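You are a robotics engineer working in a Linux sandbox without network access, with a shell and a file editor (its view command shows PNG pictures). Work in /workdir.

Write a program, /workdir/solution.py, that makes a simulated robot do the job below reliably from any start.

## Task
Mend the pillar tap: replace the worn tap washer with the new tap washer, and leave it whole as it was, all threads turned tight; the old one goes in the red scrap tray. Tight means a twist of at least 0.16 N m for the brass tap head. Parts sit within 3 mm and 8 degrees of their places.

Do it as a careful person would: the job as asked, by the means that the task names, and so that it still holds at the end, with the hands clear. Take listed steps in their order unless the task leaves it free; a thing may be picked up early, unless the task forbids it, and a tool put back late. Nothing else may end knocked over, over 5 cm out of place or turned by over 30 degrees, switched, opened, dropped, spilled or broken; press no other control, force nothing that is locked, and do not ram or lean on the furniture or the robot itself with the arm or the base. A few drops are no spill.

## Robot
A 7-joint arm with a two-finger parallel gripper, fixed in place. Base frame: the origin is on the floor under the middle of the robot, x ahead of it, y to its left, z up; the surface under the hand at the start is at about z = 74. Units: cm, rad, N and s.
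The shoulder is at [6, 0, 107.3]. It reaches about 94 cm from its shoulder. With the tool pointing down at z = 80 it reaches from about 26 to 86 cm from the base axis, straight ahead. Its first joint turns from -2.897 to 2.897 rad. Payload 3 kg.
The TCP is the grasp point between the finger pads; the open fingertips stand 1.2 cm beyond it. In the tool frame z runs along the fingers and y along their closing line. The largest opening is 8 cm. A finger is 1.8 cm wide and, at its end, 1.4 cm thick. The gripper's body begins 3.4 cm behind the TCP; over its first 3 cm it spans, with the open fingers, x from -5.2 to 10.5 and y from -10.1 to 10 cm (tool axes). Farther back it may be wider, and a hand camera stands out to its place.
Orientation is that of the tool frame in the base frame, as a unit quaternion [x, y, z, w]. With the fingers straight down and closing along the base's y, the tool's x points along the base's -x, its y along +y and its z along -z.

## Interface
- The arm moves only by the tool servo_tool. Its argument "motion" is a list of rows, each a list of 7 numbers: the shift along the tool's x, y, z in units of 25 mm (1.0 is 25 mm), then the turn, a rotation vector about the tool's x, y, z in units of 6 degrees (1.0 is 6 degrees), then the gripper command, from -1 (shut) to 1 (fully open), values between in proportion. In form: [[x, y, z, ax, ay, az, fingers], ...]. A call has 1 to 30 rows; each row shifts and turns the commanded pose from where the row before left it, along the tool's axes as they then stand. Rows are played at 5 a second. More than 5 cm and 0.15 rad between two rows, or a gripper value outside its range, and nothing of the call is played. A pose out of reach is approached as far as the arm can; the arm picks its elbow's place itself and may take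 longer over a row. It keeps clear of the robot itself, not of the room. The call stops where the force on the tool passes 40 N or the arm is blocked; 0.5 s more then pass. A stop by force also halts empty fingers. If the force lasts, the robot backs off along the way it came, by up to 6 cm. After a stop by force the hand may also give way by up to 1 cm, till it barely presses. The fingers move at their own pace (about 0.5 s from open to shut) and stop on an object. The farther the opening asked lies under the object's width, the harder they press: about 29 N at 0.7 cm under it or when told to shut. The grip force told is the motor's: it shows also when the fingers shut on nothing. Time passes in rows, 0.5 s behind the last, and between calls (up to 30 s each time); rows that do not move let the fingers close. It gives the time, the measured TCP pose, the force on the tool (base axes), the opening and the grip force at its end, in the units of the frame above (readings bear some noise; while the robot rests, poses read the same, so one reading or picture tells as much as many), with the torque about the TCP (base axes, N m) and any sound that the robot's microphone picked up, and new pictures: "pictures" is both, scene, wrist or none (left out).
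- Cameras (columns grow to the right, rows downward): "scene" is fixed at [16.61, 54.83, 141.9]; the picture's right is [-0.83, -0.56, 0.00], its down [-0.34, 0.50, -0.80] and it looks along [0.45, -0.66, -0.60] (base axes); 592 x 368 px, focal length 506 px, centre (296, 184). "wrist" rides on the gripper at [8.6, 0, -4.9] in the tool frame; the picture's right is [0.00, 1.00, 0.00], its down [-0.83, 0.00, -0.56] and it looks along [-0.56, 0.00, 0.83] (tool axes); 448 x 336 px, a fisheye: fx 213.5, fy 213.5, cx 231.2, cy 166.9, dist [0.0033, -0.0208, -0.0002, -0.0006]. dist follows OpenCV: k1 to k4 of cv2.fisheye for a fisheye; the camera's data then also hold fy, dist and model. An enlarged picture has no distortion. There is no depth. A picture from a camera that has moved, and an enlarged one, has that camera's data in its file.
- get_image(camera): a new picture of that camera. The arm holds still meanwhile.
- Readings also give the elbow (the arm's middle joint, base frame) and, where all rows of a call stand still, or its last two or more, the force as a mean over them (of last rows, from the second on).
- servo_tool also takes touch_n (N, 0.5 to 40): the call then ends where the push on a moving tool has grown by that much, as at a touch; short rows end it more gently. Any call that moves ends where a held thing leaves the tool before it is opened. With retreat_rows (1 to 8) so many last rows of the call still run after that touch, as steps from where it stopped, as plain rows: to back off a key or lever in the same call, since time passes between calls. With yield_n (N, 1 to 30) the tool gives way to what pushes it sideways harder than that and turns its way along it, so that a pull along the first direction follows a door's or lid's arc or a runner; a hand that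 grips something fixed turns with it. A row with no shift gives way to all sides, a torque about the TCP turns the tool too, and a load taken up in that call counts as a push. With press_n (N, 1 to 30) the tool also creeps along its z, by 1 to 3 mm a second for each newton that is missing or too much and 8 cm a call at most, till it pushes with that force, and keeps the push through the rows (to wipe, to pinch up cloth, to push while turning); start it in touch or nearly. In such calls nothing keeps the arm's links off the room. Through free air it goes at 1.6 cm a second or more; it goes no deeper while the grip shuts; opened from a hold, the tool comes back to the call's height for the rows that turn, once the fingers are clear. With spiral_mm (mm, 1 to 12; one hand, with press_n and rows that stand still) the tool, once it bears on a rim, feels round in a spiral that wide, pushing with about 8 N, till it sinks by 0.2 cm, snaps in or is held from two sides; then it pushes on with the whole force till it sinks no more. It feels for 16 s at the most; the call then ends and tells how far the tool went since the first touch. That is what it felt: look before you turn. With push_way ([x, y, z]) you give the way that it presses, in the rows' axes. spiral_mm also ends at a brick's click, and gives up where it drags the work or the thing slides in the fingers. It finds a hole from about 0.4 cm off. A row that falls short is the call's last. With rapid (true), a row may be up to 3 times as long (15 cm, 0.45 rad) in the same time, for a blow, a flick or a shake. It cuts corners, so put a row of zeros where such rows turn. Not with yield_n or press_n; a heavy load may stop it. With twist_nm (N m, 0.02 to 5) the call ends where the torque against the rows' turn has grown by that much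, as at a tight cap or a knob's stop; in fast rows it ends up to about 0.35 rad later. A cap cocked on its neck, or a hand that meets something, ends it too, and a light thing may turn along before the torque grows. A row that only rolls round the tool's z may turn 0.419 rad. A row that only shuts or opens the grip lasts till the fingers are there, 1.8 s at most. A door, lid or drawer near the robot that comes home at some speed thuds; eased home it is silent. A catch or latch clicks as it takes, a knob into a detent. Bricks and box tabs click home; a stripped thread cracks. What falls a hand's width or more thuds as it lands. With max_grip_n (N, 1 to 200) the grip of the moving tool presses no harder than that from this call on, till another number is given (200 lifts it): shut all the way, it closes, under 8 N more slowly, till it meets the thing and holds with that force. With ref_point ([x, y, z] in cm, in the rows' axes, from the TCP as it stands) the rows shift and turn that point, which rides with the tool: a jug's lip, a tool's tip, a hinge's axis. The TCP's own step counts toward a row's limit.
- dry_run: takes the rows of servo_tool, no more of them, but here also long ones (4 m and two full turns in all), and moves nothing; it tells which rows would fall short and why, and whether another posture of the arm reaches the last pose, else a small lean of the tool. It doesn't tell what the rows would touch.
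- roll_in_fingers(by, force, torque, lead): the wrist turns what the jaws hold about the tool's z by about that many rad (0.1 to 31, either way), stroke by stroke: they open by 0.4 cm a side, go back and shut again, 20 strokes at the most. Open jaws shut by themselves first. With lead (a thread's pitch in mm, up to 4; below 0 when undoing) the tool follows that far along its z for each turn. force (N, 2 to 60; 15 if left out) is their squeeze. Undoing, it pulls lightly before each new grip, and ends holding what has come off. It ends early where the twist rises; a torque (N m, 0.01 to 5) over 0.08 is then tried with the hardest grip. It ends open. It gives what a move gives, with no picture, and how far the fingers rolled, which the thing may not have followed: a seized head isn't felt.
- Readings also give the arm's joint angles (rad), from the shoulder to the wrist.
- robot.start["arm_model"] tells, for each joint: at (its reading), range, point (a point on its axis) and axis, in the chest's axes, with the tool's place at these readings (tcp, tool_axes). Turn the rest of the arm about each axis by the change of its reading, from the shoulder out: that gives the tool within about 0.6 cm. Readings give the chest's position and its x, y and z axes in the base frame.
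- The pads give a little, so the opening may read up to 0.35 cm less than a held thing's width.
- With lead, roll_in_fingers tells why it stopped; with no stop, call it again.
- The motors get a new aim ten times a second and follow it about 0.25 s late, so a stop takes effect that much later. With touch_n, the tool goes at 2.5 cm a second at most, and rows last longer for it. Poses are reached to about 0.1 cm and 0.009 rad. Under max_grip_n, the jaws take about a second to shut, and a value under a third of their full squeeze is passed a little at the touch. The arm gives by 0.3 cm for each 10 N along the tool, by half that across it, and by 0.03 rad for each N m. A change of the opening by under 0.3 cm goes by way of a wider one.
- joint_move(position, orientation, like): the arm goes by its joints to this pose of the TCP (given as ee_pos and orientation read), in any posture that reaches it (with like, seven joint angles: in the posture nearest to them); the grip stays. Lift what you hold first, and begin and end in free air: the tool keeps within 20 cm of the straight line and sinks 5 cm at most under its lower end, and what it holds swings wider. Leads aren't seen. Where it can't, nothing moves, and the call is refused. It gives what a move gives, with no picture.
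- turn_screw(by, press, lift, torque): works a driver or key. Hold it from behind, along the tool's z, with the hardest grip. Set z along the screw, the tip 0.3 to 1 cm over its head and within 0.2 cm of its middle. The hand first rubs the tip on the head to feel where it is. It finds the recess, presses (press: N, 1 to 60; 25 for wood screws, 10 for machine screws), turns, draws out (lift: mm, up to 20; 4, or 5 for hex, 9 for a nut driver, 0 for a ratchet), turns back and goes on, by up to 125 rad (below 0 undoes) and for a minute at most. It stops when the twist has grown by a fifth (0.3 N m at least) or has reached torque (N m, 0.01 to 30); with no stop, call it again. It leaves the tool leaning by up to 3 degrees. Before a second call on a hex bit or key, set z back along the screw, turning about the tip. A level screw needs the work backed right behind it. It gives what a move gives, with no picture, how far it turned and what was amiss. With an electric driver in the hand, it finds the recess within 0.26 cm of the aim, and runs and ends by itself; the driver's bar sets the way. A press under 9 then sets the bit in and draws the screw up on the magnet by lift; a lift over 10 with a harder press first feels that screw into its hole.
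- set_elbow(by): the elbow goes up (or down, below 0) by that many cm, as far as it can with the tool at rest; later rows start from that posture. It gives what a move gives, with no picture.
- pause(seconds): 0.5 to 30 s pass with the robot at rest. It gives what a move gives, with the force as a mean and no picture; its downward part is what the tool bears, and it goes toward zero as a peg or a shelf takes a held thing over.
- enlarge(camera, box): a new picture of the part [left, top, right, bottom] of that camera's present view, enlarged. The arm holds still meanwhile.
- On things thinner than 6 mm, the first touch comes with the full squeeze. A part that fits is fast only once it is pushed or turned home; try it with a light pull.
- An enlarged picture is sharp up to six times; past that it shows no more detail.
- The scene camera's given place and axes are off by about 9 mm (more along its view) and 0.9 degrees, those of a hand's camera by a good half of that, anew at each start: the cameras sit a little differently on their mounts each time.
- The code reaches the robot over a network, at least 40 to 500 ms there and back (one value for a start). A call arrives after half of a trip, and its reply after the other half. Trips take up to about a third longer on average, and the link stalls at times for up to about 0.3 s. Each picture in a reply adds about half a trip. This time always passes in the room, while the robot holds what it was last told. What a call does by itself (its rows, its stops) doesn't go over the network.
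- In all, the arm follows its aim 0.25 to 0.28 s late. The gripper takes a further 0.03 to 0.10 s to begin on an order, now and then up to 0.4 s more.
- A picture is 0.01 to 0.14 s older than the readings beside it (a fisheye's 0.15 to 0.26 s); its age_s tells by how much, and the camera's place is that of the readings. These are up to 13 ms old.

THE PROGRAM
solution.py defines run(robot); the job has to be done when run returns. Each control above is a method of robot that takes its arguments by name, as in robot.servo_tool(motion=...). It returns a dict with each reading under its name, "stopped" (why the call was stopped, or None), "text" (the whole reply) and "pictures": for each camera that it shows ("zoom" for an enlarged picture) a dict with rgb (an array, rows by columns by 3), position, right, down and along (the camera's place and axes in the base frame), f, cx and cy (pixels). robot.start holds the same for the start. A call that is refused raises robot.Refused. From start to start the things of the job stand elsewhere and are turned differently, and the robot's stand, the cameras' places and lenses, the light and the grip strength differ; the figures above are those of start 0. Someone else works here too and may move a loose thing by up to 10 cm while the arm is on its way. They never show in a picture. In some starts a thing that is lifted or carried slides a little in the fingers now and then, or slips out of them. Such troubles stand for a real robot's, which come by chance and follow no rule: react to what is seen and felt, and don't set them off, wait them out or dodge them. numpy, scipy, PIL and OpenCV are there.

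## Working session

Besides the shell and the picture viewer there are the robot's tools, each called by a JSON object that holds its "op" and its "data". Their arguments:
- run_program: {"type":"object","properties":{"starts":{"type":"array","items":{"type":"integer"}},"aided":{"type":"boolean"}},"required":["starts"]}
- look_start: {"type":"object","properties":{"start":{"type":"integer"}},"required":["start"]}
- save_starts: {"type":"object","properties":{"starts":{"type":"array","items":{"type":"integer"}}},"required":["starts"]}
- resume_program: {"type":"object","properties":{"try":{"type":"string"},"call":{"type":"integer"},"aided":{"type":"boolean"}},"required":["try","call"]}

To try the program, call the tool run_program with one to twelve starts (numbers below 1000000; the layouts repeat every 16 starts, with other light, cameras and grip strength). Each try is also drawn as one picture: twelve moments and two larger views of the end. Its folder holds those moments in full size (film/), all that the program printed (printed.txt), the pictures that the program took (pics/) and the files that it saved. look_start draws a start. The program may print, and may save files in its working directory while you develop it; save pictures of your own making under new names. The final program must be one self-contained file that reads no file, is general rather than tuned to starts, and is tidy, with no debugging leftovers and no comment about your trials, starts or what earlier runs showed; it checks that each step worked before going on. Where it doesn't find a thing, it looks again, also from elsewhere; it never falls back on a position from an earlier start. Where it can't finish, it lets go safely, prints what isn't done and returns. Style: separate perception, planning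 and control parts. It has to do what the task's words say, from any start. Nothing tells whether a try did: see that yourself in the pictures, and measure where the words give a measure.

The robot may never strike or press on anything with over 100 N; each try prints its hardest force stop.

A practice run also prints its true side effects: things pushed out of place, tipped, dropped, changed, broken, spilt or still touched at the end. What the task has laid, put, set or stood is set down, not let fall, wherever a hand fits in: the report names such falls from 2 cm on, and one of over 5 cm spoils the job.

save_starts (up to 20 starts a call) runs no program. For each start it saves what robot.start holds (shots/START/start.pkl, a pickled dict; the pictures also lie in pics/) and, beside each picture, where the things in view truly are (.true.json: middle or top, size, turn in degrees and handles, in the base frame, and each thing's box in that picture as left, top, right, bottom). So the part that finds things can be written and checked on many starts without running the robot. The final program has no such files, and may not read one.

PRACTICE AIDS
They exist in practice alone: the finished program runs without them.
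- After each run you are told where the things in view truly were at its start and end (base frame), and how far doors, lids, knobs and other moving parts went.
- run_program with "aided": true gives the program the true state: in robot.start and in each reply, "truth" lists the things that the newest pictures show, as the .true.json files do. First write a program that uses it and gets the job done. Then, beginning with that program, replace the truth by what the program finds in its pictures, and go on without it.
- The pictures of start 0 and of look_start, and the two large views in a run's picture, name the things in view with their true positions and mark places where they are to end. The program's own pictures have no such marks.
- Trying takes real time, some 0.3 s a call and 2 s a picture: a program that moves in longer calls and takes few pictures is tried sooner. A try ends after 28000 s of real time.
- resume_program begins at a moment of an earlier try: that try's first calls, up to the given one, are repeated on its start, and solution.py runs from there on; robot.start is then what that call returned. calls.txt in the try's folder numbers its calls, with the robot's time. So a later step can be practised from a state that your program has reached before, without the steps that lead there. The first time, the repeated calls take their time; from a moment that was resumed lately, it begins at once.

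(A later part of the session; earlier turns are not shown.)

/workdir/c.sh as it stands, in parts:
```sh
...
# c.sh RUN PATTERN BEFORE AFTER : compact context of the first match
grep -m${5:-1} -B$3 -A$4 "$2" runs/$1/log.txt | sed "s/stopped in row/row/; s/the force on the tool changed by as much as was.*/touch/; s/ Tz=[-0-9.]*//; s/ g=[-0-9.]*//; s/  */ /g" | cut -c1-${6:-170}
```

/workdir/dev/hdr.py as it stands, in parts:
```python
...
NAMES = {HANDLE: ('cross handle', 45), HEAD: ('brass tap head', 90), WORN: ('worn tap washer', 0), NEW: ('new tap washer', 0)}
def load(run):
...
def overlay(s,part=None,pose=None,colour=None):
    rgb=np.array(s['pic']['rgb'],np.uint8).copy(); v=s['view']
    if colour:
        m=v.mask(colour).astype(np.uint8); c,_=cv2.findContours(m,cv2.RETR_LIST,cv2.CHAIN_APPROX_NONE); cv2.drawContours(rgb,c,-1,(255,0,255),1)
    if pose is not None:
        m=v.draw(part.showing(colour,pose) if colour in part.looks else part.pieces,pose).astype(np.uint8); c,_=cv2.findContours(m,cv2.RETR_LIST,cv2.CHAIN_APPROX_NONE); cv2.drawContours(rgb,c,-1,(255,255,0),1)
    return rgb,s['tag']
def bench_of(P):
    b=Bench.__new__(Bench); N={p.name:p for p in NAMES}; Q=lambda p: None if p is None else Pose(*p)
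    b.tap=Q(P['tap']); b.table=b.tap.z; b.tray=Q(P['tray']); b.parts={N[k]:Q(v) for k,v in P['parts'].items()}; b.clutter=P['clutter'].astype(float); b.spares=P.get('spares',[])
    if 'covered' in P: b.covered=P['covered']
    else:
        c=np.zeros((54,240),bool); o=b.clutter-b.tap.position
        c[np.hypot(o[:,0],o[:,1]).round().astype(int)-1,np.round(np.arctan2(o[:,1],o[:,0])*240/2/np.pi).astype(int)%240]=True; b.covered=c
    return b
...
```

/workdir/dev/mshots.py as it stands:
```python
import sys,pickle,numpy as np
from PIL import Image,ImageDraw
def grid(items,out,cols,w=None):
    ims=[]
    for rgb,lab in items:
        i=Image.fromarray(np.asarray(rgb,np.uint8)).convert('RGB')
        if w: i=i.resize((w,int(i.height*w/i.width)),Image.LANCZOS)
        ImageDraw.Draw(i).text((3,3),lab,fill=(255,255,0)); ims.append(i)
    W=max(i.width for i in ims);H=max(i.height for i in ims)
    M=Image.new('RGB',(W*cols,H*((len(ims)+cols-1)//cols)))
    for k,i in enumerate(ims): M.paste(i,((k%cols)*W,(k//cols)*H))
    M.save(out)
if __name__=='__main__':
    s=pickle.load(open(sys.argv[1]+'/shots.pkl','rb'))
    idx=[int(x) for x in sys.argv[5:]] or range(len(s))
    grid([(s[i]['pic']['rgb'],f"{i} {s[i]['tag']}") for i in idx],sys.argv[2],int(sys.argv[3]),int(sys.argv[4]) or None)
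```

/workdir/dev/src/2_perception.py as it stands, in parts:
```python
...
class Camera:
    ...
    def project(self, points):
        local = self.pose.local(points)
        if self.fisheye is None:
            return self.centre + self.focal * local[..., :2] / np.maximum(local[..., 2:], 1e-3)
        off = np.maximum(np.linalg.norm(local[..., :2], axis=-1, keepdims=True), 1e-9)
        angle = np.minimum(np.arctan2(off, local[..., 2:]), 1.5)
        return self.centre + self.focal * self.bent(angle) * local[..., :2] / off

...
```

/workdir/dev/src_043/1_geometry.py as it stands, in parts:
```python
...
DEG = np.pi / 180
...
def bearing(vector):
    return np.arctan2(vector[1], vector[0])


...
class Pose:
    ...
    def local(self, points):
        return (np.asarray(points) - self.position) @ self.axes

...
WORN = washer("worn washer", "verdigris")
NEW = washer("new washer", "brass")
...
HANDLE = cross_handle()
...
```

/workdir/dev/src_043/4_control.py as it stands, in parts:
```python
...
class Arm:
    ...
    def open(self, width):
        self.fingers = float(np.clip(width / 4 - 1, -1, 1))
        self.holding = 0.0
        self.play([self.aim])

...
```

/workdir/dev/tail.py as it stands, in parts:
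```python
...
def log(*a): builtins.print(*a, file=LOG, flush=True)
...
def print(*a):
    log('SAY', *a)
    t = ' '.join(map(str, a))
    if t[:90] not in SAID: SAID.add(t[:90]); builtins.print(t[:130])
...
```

```bash
cd /workdir && f(){ sed -n "$2" runs/$1/log.txt | sed "s/stopped in row/row/; s/the force on the tool changed by as much as was.*/touch/; s/ q=.*e=[0-9.]*//; s/  */ /g" | cut -c1-150; }; f 043_start8 '168,245p' | grep -v "n=1 p\|dry"; echo; f 043_start12 '108,182p' | grep -v "n=1 p\|dry"
```

```text
 203 n=8 p=[51.42 50.03 85.75] a=[-13.4 0.1 0.1] F=[-0.4, 0.5, -0.1] Tz=-0.01 w=4.37 g=0.1 
 206 n=3 {'max_grip_n': 60} p=[51.49 50.03 85.77] a=[-12.9 0.1 -0. ] F=[-1.0, 0.4, -0.3] Tz=0.0 w=2.98 g=29.1 
 207 n=16 p=[51.44 50.02 85.92] a=[167.4 -0. -0.3] F=[-1.3, 2.7, 0.2] Tz=0.0 w=2.98 g=29.1 
 208 n=5 {'touch_n': 4.5} p=[51.54 50. 86.41] a=[167.1 -0.1 -0.2] F=[0.2, -0.9, -1.4] Tz=-0.01 w=2.98 g=28.9 
 209 n=7 p=[51.49 49.94 88.3 ] a=[167.1 -0.1 -0.2] F=[0.1, 1.1, -2.0] Tz=0.0 w=2.98 g=28.8 
 210 n=2 p=[51.45 49.97 89.87] a=[167.1 -0.1 -0.2] F=[0.5, 0.3, -1.8] Tz=0.01 w=2.98 g=29.3 
DROP tap head off share 0.0 call 215
SAY While trying to take the head out: let go
STEP take the head out POINT call=215 t=298.5
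 217 n=24 p=[48.69 50.13 92.71] a=[-16.1 0.2 0.1] F=[-0.2, -0.8, 0.1] Tz=-0.02 w=3.47 g=0.1 
 222 n=4 p=[49.55 49.57 91.83] a=[14. 0.2 0.3] F=[-0.5, 0.5, -1.3] Tz=-0.02 w=8.01 g=0.0 
 225 n=13 p=[52. 48.05 91.83] a=[104. 0.1 0.2] F=[1.2, 0.5, 0.4] Tz=-0.01 w=8.01 g=0.0 
ESTs tap head at call 227 [51.51 49.97 82.57] err=[-0. -0.11 -0.03] tilt=0.5/0 dyaw=-2.8 match=0.93 6.8s
 229 n=16 p=[51.52 49.96 92.33] a=[-14.2 0.4 0.2] F=[0.1, -0.7, 0.0] Tz=-0.01 w=8.01 g=0.0 
 231 n=3 p=[51.51 49.99 90.88] a=[-14.1 0.1 -0.2] F=[0.5, -0.7, 0.1] Tz=0.0 w=4.39 g=0.1 
 235 n=13 {'touch_n': 5} p=[51.56 50. 85.65] a=[-13.7 0.2 -0. ] F=[-1.2, -0.5, 0.3] Tz=-0.03 w=4.39 g=0.2 
 238 n=3 {'max_grip_n': 60} p=[51.53 50.04 85.7 ] a=[-14. 0.1 0.2] F=[2.3, 3.3, 0.4] Tz=-0.02 w=2.96 g=29.1 
 239 n=16 p=[51.57 50.03 85.86] a=[166.1 0.4 -0.2] F=[2.6, 1.2, -0.4] Tz=0.02 w=2.96 g=28.7 
 240 n=5 {'touch_n': 4.5} p=[51.57 50.03 85.86] a=[166.2 0.3 -0.2] F=[2.9, 1.5, -0.1] Tz=0.0 w=2.96 g=29.5 row 4: touch
 243 n=8 p=[51.44 49.97 85.85] a=[-14.5 0.2 -0.3] F=[-0.5, -0.3, 0.2] Tz=0.03 w=4.38 g=0.0 
 247 n=3 {'max_grip_n': 60} p=[51.53 50.05 85.9 ] a=[-14. -0.2 0.1] F=[1.0, 2.4, -0.9] Tz=-0.04 w=2.97 g=29.1 
 248 n=16 p=[51.51 50.05 86.01] a=[163.3 -0. -0.3] F=[0.8, 0.6, 1.1] Tz=0.04 w=2.96 g=28.8 row 16: the force on the tool passed its limit at 40 N (the
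SAY While trying to take the head out: the arm was held up (row 16: the force on the tool passed its limit at 40 N (the readings are from after the st
STEP take the head out POINT call=248 t=355.3
 249 n=5 {'touch_n': 4.5} p=[51.51 50.05 86.01] a=[163.2 0.1 -0.2] F=[-0.9, -0.3, 0.1] Tz=-0.02 w=2.96 g=29.6 row 3: touch
 252 n=4 p=[51.48 50.04 91.46] a=[163.2 -0. -0.2] F=[-0.1, -0.3, 0.0] Tz=-0.01 w=4.39 g=0.0 
 254 n=4 p=[52.9 48.63 92.37] a=[133.8 -0.1 -0.2] F=[-0.8, -1.0, 0.2] Tz=0.02 w=4.39 g=0.0 
 258 n=13 p=[50.1 48.64 92.29] a=[43.8 0. 0.3] F=[0.1, -0.2, 0.1] Tz=-0.02 w=7.95 g=0.1 
ESTt tap head at call 260 [51.5 50. 82.61] err=[-0.01 -0.08 0.01] tilt=0.4/0 dyaw=0.7 match=0.94 0.5s
 261 n=9 p=[51.5 50.04 92.28] a=[-16.7 -0.2 0.1] F=[0.5, 0.5, 0.5] Tz=0.02 w=7.95 g=0.2 
 264 n=3 p=[51.52 49.98 90.75] a=[-16.4 -0.2 0.1] F=[-0.4, 0.0, 0.2] Tz=0.04 w=4.37 g=0.2 
 268 n=13 {'touch_n': 5} p=[51.49 50.02 85.77] a=[-16.4 -0.2 0.1] F=[-0.3, -0.1, 0.4] Tz=0.04 w=4.37 g=0.0 
 270 n=3 {'max_grip_n': 60} p=[51.5 50.06 85.79] a=[-16.6 -0.2 0.1] F=[1.6, 2.3, 0.2] Tz=-0.03 w=2.97 g=29.3 
 271 n=16 p=[51.46 50.09 85.85] a=[163.9 0.2 -0. ] F=[-0.2, 1.2, -0.2] Tz=0.04 w=2.97 g=28.9 
 272 n=5 {'touch_n': 4.5} p=[51.46 50.09 85.85] a=[163.6 0.2 -0. ] F=[0.4, 0.4, -0.3] Tz=0.06 w=2.97 g=28.7 row 3: touch
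 275 n=8 p=[51.52 49.97 85.84] a=[-16.8 0. 0.1] F=[-0.4, 0.4, -0.4] Tz=0.01 w=4.37 g=0.1 
 279 n=3 {'max_grip_n': 60} p=[51.48 50.07 85.86] a=[-16.3 0. 0.1] F=[0.7, 0.2, -0.2] Tz=-0.01 w=2.97 g=29.2 
 280 n=16 p=[51.42 50.08 86.09] a=[164.1 0.1 -0.1] F=[-0.2, -0.1, 0.4] Tz=0.04 w=2.97 g=28.8 
 281 n=5 {'touch_n': 4.5} p=[51.42 50.08 86.09] a=[163.8 0.1 -0.1] F=[-0.1, 0.8, -0.2] Tz=0.03 w=2.97 g=29.0 row 4: touch

 131 n=3 p=[51.51 56.99 90.25] a=[-15.6 0. 0.2] F=[0.1, 0.8, 0.4] Tz=-0.03 w=4.35 g=0.0 
 133 n=13 {'touch_n': 5} p=[51.47 57.14 85.17] a=[-15.6 -0.1 -0.2] F=[-0.2, 0.4, 0.6] Tz=0.0 w=4.35 g=0.1 
 135 n=3 {'max_grip_n': 60} p=[51.48 57.14 85.18] a=[-15.5 -0.1 -0.2] F=[-0.2, 0.2, -0.2] Tz=0.04 w=3.02 g=34.7 
 136 n=16 p=[51.52 57.11 85.26] a=[164.1 -0.1 -0.2] F=[1.8, 1.6, -3.2] Tz=0.04 w=3.02 g=33.6 
 137 n=5 {'touch_n': 4.5} p=[51.52 57.11 85.26] a=[164.3 -0.1 -0.2] F=[2.5, 0.4, -1.7] Tz=0.03 w=3.02 g=33.6 row 4: touch
 140 n=8 p=[51.43 57.11 85.29] a=[-16.1 -0.1 0. ] F=[0.0, -0.6, 0.5] Tz=0.04 w=4.37 g=0.1 
 145 n=3 {'max_grip_n': 60} p=[51.5 57.12 85.41] a=[-15.5 -0.1 -0.1] F=[0.3, -0.1, -0.8] Tz=0.0 w=2.98 g=34.1 
 146 n=16 p=[51.42 57.15 85.48] a=[164.3 -0.1 0. ] F=[-1.5, -4.2, 0.3] Tz=-0.03 w=2.98 g=34.0 
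 147 n=5 {'touch_n': 4.5} p=[51.42 57.15 85.48] a=[164.4 -0.1 -0.1] F=[-0.5, -0.8, -0.5] Tz=0.02 w=2.98 g=33.9 row 3: touch
 150 n=8 p=[51.58 57.03 85.37] a=[-16.4 -0. -0.1] F=[0.0, 0.3, 0.9] Tz=-0.02 w=4.37 g=0.1 
 153 n=3 {'max_grip_n': 60} p=[51.54 57.11 85.41] a=[-15.9 -0. -0.1] F=[0.3, 0.7, -0.8] Tz=-0.01 w=2.98 g=33.6 
 154 n=16 p=[51.41 57.13 85.51] a=[164.3 -0. -0.1] F=[0.4, 2.4, 0.5] Tz=0.04 w=2.98 g=34.1 
 155 n=5 {'touch_n': 4.5} p=[51.41 57.13 85.51] a=[164.6 -0. -0.1] F=[1.7, 3.3, 0.6] Tz=-0.07 w=2.98 g=33.4 row 4: touch
 158 n=8 p=[51.62 56.99 85.55] a=[-16.4 0.1 -0.2] F=[-0.4, -0.5, 0.5] Tz=0.02 w=4.39 g=0.0 
 163 n=3 {'max_grip_n': 60} p=[51.39 57.15 85.52] a=[-15.5 0.2 0.1] F=[-2.5, -0.2, -0.4] Tz=-0.01 w=2.99 g=34.3 
 164 n=16 p=[51.54 57.1 85.62] a=[164.4 0.1 0.1] F=[3.3, 1.8, -0.2] Tz=-0.02 w=2.99 g=34.1 
 165 n=5 {'touch_n': 4.5} p=[51.54 57.1 85.62] a=[164.6 0.1 -0. ] F=[2.4, -0.4, 0.0] Tz=-0.01 w=2.99 g=34.7 row 3: touch
 168 n=8 p=[51.38 57.07 85.65] a=[-16.6 0.3 -0. ] F=[0.1, 0.3, 0.5] Tz=0.01 w=4.39 g=0.0 
 173 n=3 {'max_grip_n': 60} p=[51.51 57.13 85.58] a=[-15.4 -0.2 0.1] F=[0.3, 0.3, 0.2] Tz=-0.04 w=3.0 g=34.3 
 174 n=16 p=[51.46 57.14 85.69] a=[164.5 -0.2 0. ] F=[-2.5, -0.9, -2.1] Tz=0.0 w=3.0 g=34.4 
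 175 n=5 {'touch_n': 4.5} p=[51.46 57.14 85.69] a=[164.5 -0.2 0. ] F=[-0.9, 0.1, -0.9] Tz=0.02 w=3.0 g=33.8 row 4: touch
 178 n=8 p=[51.61 57.14 85.65] a=[-16.1 -0.1 0.2] F=[-0.3, -0.1, -0.5] Tz=-0.03 w=4.37 g=0.1 
 181 n=3 {'max_grip_n': 60} p=[51.48 57.14 85.73] a=[-15.7 -0.2 0. ] F=[0.9, 1.1, -0.2] Tz=0.01 w=2.97 g=33.6 
 182 n=16 p=[51.46 57.13 85.81] a=[164.1 -0.1 -0.1] F=[3.8, 7.0, -2.4] Tz=0.02 w=2.97 g=33.7 
 183 n=5 {'touch_n': 4.5} p=[51.46 57.13 85.81] a=[164.3 -0.1 0. ] F=[0.9, 5.5, -0.4] Tz=0.0 w=2.97 g=33.9 row 4: touch
 186 n=8 p=[51.62 57.08 85.73] a=[-16.3 -0.1 0. ] F=[0.0, 0.0, -0.2] Tz=-0.02 w=4.38 g=0.1 
 189 n=3 {'max_grip_n': 60} p=[51.53 57.12 85.73] a=[-15.9 -0.1 0. ] F=[2.0, 2.9, -0.2] Tz=-0.06 w=2.97 g=33.5 
 190 n=16 p=[51.46 57.13 85.88] a=[114.2 0.2 -0.4] F=[-0.6, 0.2, -1.0] Tz=0.01 w=2.97 g=33.9 row 13: the force on the tool passed its limit at 40 N (t
SAY While trying to take the head out: the arm was held up (row 13: the force on the tool passed its limit at 40 N (the readings are from after the st
STEP take the head out POINT call=190 t=300.7
 191 n=5 {'touch_n': 4.5} p=[51.45 57.16 86.38] a=[114.1 0.2 -0.4] F=[0.0, -0.3, -2.0] Tz=0.03 w=2.97 g=33.8 
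GRIP tap head at call 193 shift=[0. 0. 0.] swing=[0. 0. 0.] new err=[-0.04 0.04 0.14] tilt=0.4/1 dyaw=0.1 old err=[-0.04 0.04 0.14] tilt=0.4/1 dyaw=0.
 194 n=7 p=[51.42 57.17 88.45] a=[114.1 0.2 -0.4] F=[-0.4, 0.2, -1.5] Tz=0.01 w=2.97 g=34.0 
 195 n=2 p=[51.49 57.04 89.93] a=[114.1 0.2 -0.4] F=[-0.5, -0.3, -1.5] Tz=0.02 w=2.97 g=34.2 
 197 n=7 p=[39.24 47.18 89.92] a=[64.9 0.1 0.1] F=[0.4, 0.9, -1.6] Tz=0.01 w=2.97 g=34.1 
 198 n=3 p=[39.38 47.25 84.25] a=[65. -0.1 0.1] F=[-0.3, 0.2, -1.5] Tz=0.01 w=2.97 g=33.5 
GRIP tap head at call 200 shift=[0. 0. 0.] swing=[0. 0. 0.] new err=[-0.02 -0. 0.23] tilt=0.1/0 dyaw=-0.0 old err=[-0.02 -0. 0.23] tilt=0.1/0 dyaw=-0.
 203 n=3 p=[39.34 47.2 79.72] a=[65. -0.3 0.2] F=[-0.3, -0.4, 5.1] Tz=0.02 w=0.84 g=33.9 
SAY While trying to take the head out: the part slid in the fingers
STEP take the head out POINT call=203 t=320.0
GRIP tap head at call 205 shift=[ 0.01 -0.01 2.78] swing=[ 0. 0. -0.] new err=[ 0.13 0.18 -0.19] tilt=0.4/1 dyaw=-2.0 old err=[0.13 0.18 2.6 ] tilt=0.
```

```bash
cd /workdir && cat > tmp/g4.py <<'E'
import glob,re,collections
cnt=collections.Counter()
for d in sorted(glob.glob('runs/0[2-4]*/log.txt')):
    L=open(d).read()
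    m=re.search(r'STEP take the head out.*?(?=\nSTEP|\Z)',L,re.S)
    if not m: continue
    lines=m[0].split('\n'); n=0; stops=0
    for a,b in zip(lines,lines[1:]):
        if "'max_grip_n': 60" in a and ' n=16 ' in b: n+=1; stops+='passed its limit' in b
    cnt[n,stops]+=1
    if n!=6: print(d,n,stops)
print(cnt)
E
python tmp/g4.py; cat runs/043_start12/printed.txt | tail -5; sed -n 188,192p runs/043_start12/calls.txt | cut -c1-200; cat /tmp/bash_jobs.1000/0329a8204274/stdout
```

```text
runs/021_start2/log.txt 7 0
runs/026_start1/log.txt 0 0
runs/028_start19/log.txt 7 0
runs/030_start28/log.txt 7 0
runs/030_start35/log.txt 7 0
runs/030_start39/log.txt 7 0
runs/031_start30/log.txt 7 0
runs/031_start40/log.txt 7 0
runs/031_start41/log.txt 7 0
runs/031_start42/log.txt 7 0
runs/031_start43/log.txt 7 0
runs/031_start44/log.txt 7 0
runs/031_start46/log.txt 7 0
runs/031_start50/log.txt 7 0
runs/032_start49/log.txt 7 0
runs/032_start51/log.txt 7 0
runs/032_start52/log.txt 7 0
runs/032_start53/log.txt 7 0
runs/032_start57/log.txt 7 0
runs/032_start58/log.txt 7 0
runs/032_start59/log.txt 7 0
runs/041_start135/log.txt 7 0
runs/041_start136/log.txt 7 0
runs/041_start137/log.txt 7 0
runs/041_start139/log.txt 7 0
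runs/041_start141/log.txt 7 0
runs/043_start10/log.txt 7 0
runs/043_start12/log.txt 7 1
runs/043_start14/log.txt 7 0
runs/043_start4/log.txt 7 0
runs/043_start8/log.txt 7 0
Counter({(6, 0): 46, (7, 0): 29, (0, 0): 1, (7, 1): 1})
While trying to take the head out: the arm was held up (stopped in row 13: the force on the tool passed its limit at 40 N (the rea
While trying to take the head out: the part slid in the fingers
While trying to put the worn washer in the scrap tray: let go
While trying to put the worn washer in the scrap tray: the worn washer isn't in sight
Not done: put the worn washer in the scrap tray; put the new washer in; screw the head in tight; push the handle on; see that the 
188 295.6 s servo_tool
189 297.3 s servo_tool
190 300.7 s servo_tool
191 302.6 s servo_tool
192 304.0 s pause
650 {'handle': 499, 'tap head': 63, 'worn washer': 24, 'new washer': 64}
327
```

```bash
cat /tmp/bash_jobs.1000/0329a8204274/stdout /tmp/bash_jobs.1000/0329a8204274/stderr
```

```text
650 {'handle': 499, 'tap head': 63, 'worn washer': 24, 'new washer': 64}
327
handle 70 147
  T 043_start15 811 [0.16 0.88 0.58] 0.1 83/78
  T 042_start5 412 [0.67 0.78 0.73] 0.1 165/163
  T 042_start5 218 [0.78 0.68 0.73] 0.1 164/163
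  T 042_start5 623 [0.65 0.8  0.73] 0.1 164/163
  T 042_start8 1010 [0.84 0.62 0.74] 0.3 154/156
  T 042_start5 212 [0.66 0.81 0.74] 0.1 164/163
  T 042_start8 779 [0.84 0.64 0.74] 0.2 158/156
  T 042_start8 1138 [0.63 0.89 0.76] 0.3 155/156
  F 043_start15 112 [0.84 0.56 0.84] 1.8 74/78
  F 043_start11 359 [0.51 0.67 0.64] 142.0 146/0
  F 042_start11 95 [0.59 0.66 0.64] 27.5 57/0
  F 042_start2 1071 [0.66 0.59 0.64] 30.5 58/0
  F 042_start2 432 [0.66 0.56 0.63] 30.4 58/0
  F 043_start11 111 [0.54 0.65 0.61] 139.0 65/0
  F 042_start7 534 [0.63 0.58 0.61] 46.7 72/0
  F 042_start2 141 [0.62 0.56 0.6 ] 30.0 64/0
  F 031_start49 1004 [0.57 0.61 0.59] 80.2 74/0
  F 031_start49 778 [0.57 0.61 0.59] 79.3 73/0
tap head 49 0
  T 031_start49 484 [0.95 0.85 0.91] 0.2 104/103
  T 030_start32 168 [0.91 0.93 0.92] 0.1 102/103
  T 032_start56 302 [0.91 0.95 0.93] 0.1 103/103
  T 043_start8 227 [0.93 0.94 0.93] 0.1 0/0
  T 032_start58 358 [0.95 0.92 0.94] 0.1 103/103
  T 031_start49 449 [0.94 0.93 0.94] 0.1 105/103
  T 032_start58 194 [0.94 0.94 0.94] 0.1 104/103
  T 043_start15 503 [0.94 0.93 0.94] 0.1 102/103
worn washer 8 5
  T 043_start14 230 [0.9 0.9 0.9] 0.1 106/105
  T 043_start13 234 [0.91 0.92 0.91] 0.1 107/105
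  T 043_start7 255 [0.92 0.92 0.92] 0.1 107/105
  T 043_start13 279 [0.96 0.96 0.96] 0.1 0/0
  T 043_start14 275 [0.96 0.96 0.96] 0.2 0/0
  T 043_start4 246 [0.96 0.97 0.97] 0.1 0/0
  T 043_start8 358 [0.96 0.98 0.97] 0.2 1/0
  T 043_start13 207 [0.98 0.98 0.98] 0.1 0/0
  F 043_start12 263 [0.39 0.84 0.54] 1.6 114/40
  F 043_start4 236 [0.43 0.57 0.52] 20.1 105/0
  F 043_start6 218 [0.58 0.36 0.51] 0.7 108/46
  F 043_start9 219 [0.2  0.77 0.49] 0.6 0/28
  F 043_start5 271 [0.49 0.42 0.45] 1.2 110/33
new washer 43 2
  T 031_start30 295 [0.87 0.88 0.88] 0.2 112/105
  T 032_start49 390 [0.86 0.9  0.88] 0.1 113/105
  T 032_start49 628 [0.92 0.85 0.88] 0.1 112/104
  T 032_start49 683 [0.87 0.9  0.89] 0.2 108/104
  T 032_start49 553 [0.93 0.85 0.89] 0.1 112/105
  T 032_start49 520 [0.87 0.91 0.89] 0.0 111/105
  T 032_start49 322 [0.91 0.88 0.89] 0.2 109/105
  T 032_start49 423 [0.9  0.89 0.9 ] 0.2 109/105
  F 043_start13 353 [0.5  0.53 0.52] 15.5 105/78
  F 043_start4 487 [0.66 0.38 0.51] 1.0 95/47

real	2m31.463s
user	4m8.768s
sys	0m34.354s

real	9m8.185s
user	17m55.780s
sys	0m3.614s
```

```bash
cd /workdir && grep -n "SAY\|DROP\|^EST\|GRAB\|PINCH" runs/043_start15/log.txt | tail -12 | cut -c1-170; grep -n "SAY\|DROP\|^EST\|GRAB\|PINCH" runs/043_start8/log.txt | tail -8 | cut -c1-170;  grep -n "SAY\|DROP\|^EST\|GRAB\|PINCH" runs/043_start13/log.txt | tail -22 | cut -c1-170
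```

```text
584:ESTs tap head at call 720 None  match=0.00 0.9s
589:ESTs tap head at call 728 [48.   53.57 82.55] err=[ 0.09 -0.02 -0.05] tilt=0.2/0 dyaw=-0.4 match=0.96 6.0s
662:ESTt tap head at call 804 [48.   53.6  82.04] err=[ 0.1  -0.    0.04] tilt=0.1/0 dyaw=-0.2 match=0.97 0.2s
667:ESTt handle at call 811 None  match=0.52 0.3s
668:ESTs handle at call 811 None  match=0.60 5.5s
674:ESTs handle at call 821 [49.49 50.86 78.14] err=[-0.01  0.06  0.15] tilt=83.5/78 dyaw=20.6 match=0.83 5.6s
675:SAY While trying to push the handle on: the hand doesn't fit round the handle
680:ESTt handle at call 828 [49.49 50.86 78.04] err=[-0.    0.05  0.06] tilt=82.7/78 dyaw=24.0 match=0.85 0.4s
681:SAY While trying to push the handle on: the hand doesn't fit round the handle
684:ESTt handle at call 833 [49.48 50.85 78.06] err=[-0.01  0.05  0.08] tilt=82.7/78 dyaw=26.3 match=0.85 0.4s
685:SAY While trying to push the handle on: the hand doesn't fit round the handle
688:SAY Not done: push the handle on; see that the worn washer is still in the tray
307:SAY While trying to put the worn washer in the scrap tray: let go
316:ESTs worn washer at call 358 [50.44 46.14 76.19] err=[ 0.02 -0.06  0.19] tilt=0.6/0 dyaw=-5.4 match=0.97 3.6s
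319:SAY While trying to put the worn washer in the scrap tray: the hand doesn't fit round the worn washer
323:ESTt worn washer at call 368 [50.45 46.15 76.16] err=[ 0.03 -0.06  0.16] tilt=0.7/0 dyaw=6.1 match=0.97 0.3s
325:SAY While trying to put the worn washer in the scrap tray: the hand doesn't fit round the worn washer
329:ESTt worn washer at call 376 [50.44 46.14 76.18] err=[ 0.05 -0.07  0.18] tilt=0.7/0 dyaw=4.4 match=0.98 0.3s
331:SAY While trying to put the worn washer in the scrap tray: the hand doesn't fit round the worn washer
334:SAY Not done: put the worn washer in the scrap tray; put the new washer in; screw the head in tight; push the handle on; see that the worn washer is still in the tray
219:SAY While trying to put the worn washer in the scrap tray: the tray has moved or has no room for the hand
239:ESTs worn washer at call 279 [35.76 38.39 74.1 ] err=[-0.04 -0.01  0.1 ] tilt=0.2/0 dyaw=4.6 match=0.96 2.8s
268:ESTt worn washer at call 317 [49.64 44.8  74.47] err=[-0.06 -0.    0.07] tilt=0.2/0 dyaw=-7.1 match=0.89 0.2s
272:ESTt new washer at call 323 [43.78 53.19 74.07] err=[-0.02 -0.02  0.07] tilt=0.3/0 dyaw=4.7 match=0.96 0.3s
289:DROP new washer on share 0.9 call 342
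290:SAY While trying to put the new washer in: let go
298:ESTs new washer at call 353 None  match=0.52 2.1s
318:ESTs new washer at call 391 None  match=0.00 1.2s
323:ESTs new washer at call 399 None  match=0.00 0.7s
326:ESTs new washer at call 405 None  match=0.23 2.3s
327:SAY While trying to put the new washer in: the new washer isn't in sight
334:ESTs new washer at call 415 None  match=0.51 1.9s
353:ESTs new washer at call 451 None  match=0.00 1.0s
358:ESTs new washer at call 459 None  match=0.00 0.7s
361:ESTs new washer at call 465 None  match=0.41 2.8s
362:SAY While trying to put the new washer in: the new washer isn't in sight
369:ESTs new washer at call 475 None  match=0.51 2.2s
388:ESTs new washer at call 511 None  match=0.00 0.9s
393:ESTs new washer at call 519 None  match=0.00 0.7s
396:ESTs new washer at call 525 None  match=0.18 2.2s
397:SAY While trying to put the new washer in: the new washer isn't in sight
400:SAY Not done: put the new washer in; screw the head in tight; push the handle on; see that the worn washer is still in the tray
```

```bash
cd /workdir && cat > tmp/g5.py <<'E'
exec(open('dev/hdr.py').read())
ims=[]
for run,calls,part in (('043_start15',(818,821,),HANDLE),('043_start8',(355,358),WORN),('043_start13',(347,350,353,356,358,360),NEW)):
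    S,P=load(run); b=bench_of(P)
    for c in calls:
        s=min(S,key=lambda s:abs(s['call']-c)); rgb,t=overlay(s); K=s['K'][NAMES[part][0]]
        cv2.circle(rgb,s['view'].project(np.array(K['centre'])).round().astype(int).tolist(),18,(255,255,0),1); ims.append((rgb,run+' '+t))
    K=S[-1]['K'][NAMES[part][0]]; print(run,K['centre'],K['tilt'],b.tap.local(K['centre']),b.tap.position,b.tap.yaw/DEG,bearing(b.tap.position)/DEG)
    for k,v in S[-1]['K'].items(): print('   ',k,v['centre'],v['yaw'])
grid(ims,'tmp/o.png',4,400)
E
python tmp/g5.py
```

```text
043_start15 [49.0, 50.0, 78.1] 78 [ 3.34 -1.65  4.06] [48.   53.59 74.04] -48.000000000000036 48.149404655753415
    new tap washer [47.9, 53.7, 82.9] 13.0
    brass tap head [47.9, 53.6, 85.1] 15.0
    cross handle [49.0, 50.0, 78.1] -22.0
    red scrap tray [63.1, 45.6, 74.9] -35.0
    tap leaflet [72.2, 61.9, 87.3] -45.0
    trap body [72.6, 30.9, 77.6] 45.0
    red seal [65.3, 22.1, 74.6] -45.0
    trap bottom [79.8, 23.2, 76.6] -45.0
    black sealing ring [72.7, 16.1, 75.2] -45.0
    seal rest [72.7, 16.1, 74.5] -45.0
    trap leaflet [106.9, 31.9, 87.3] -45.0
    worn tap washer [63.0, 45.5, 76.1] -70.0
043_start8 [50.4, 46.2, 77.7] 0 [ 1.98 -3.42  3.61] [51.49 50.   74.09] -46.0 44.16053293014191
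    new tap washer [41.3, 54.6, 75.7] 171.0
    brass tap head [39.9, 52.6, 75.4] -168.0
    cross handle [8.2, 41.4, 74.9] 61.0
    red scrap tray [49.2, 35.3, 74.9] -40.0
    red seal [68.8, 18.6, 74.6] -45.0
    tap leaflet [64.1, 60.4, 87.3] -50.0
    trap body [76.2, 27.4, 77.6] 45.0
    trap bottom [83.3, 19.7, 76.6] -45.0
    black sealing ring [76.2, 12.6, 75.2] -45.0
    seal rest [76.2, 12.6, 74.5] -45.0
    trap leaflet [110.4, 28.4, 87.3] -45.0
    worn tap washer [50.4, 46.2, 77.7] -66.0
043_start13 [51.0, 72.6, 75.4] 78 [-1.5  10.61  1.34] [44.41 64.15 74.06] -46.0 55.307646381070555
    new tap washer [51.0, 72.6, 75.4] 145.0
    brass tap head [26.4, 64.0, 77.1] -128.0
    cross handle [29.4, 51.4, 74.9] -120.0
    red scrap tray [49.8, 44.8, 74.9] -62.0
    red seal [61.7, 32.7, 74.6] -45.0
    trap body [69.1, 41.5, 77.6] 45.0
    black sealing ring [69.2, 26.7, 75.2] -45.0
    seal rest [69.2, 26.7, 74.5] -45.0
    tap leaflet [57.6, 81.2, 87.3] -33.0
    trap bottom [76.2, 33.8, 76.6] -45.0
    worn tap washer [49.7, 44.8, 76.1] -173.0
    blue stopper [93.6, 2.3, 75.4] -45.0
    trap leaflet [103.4, 42.5, 87.3] -45.0
```

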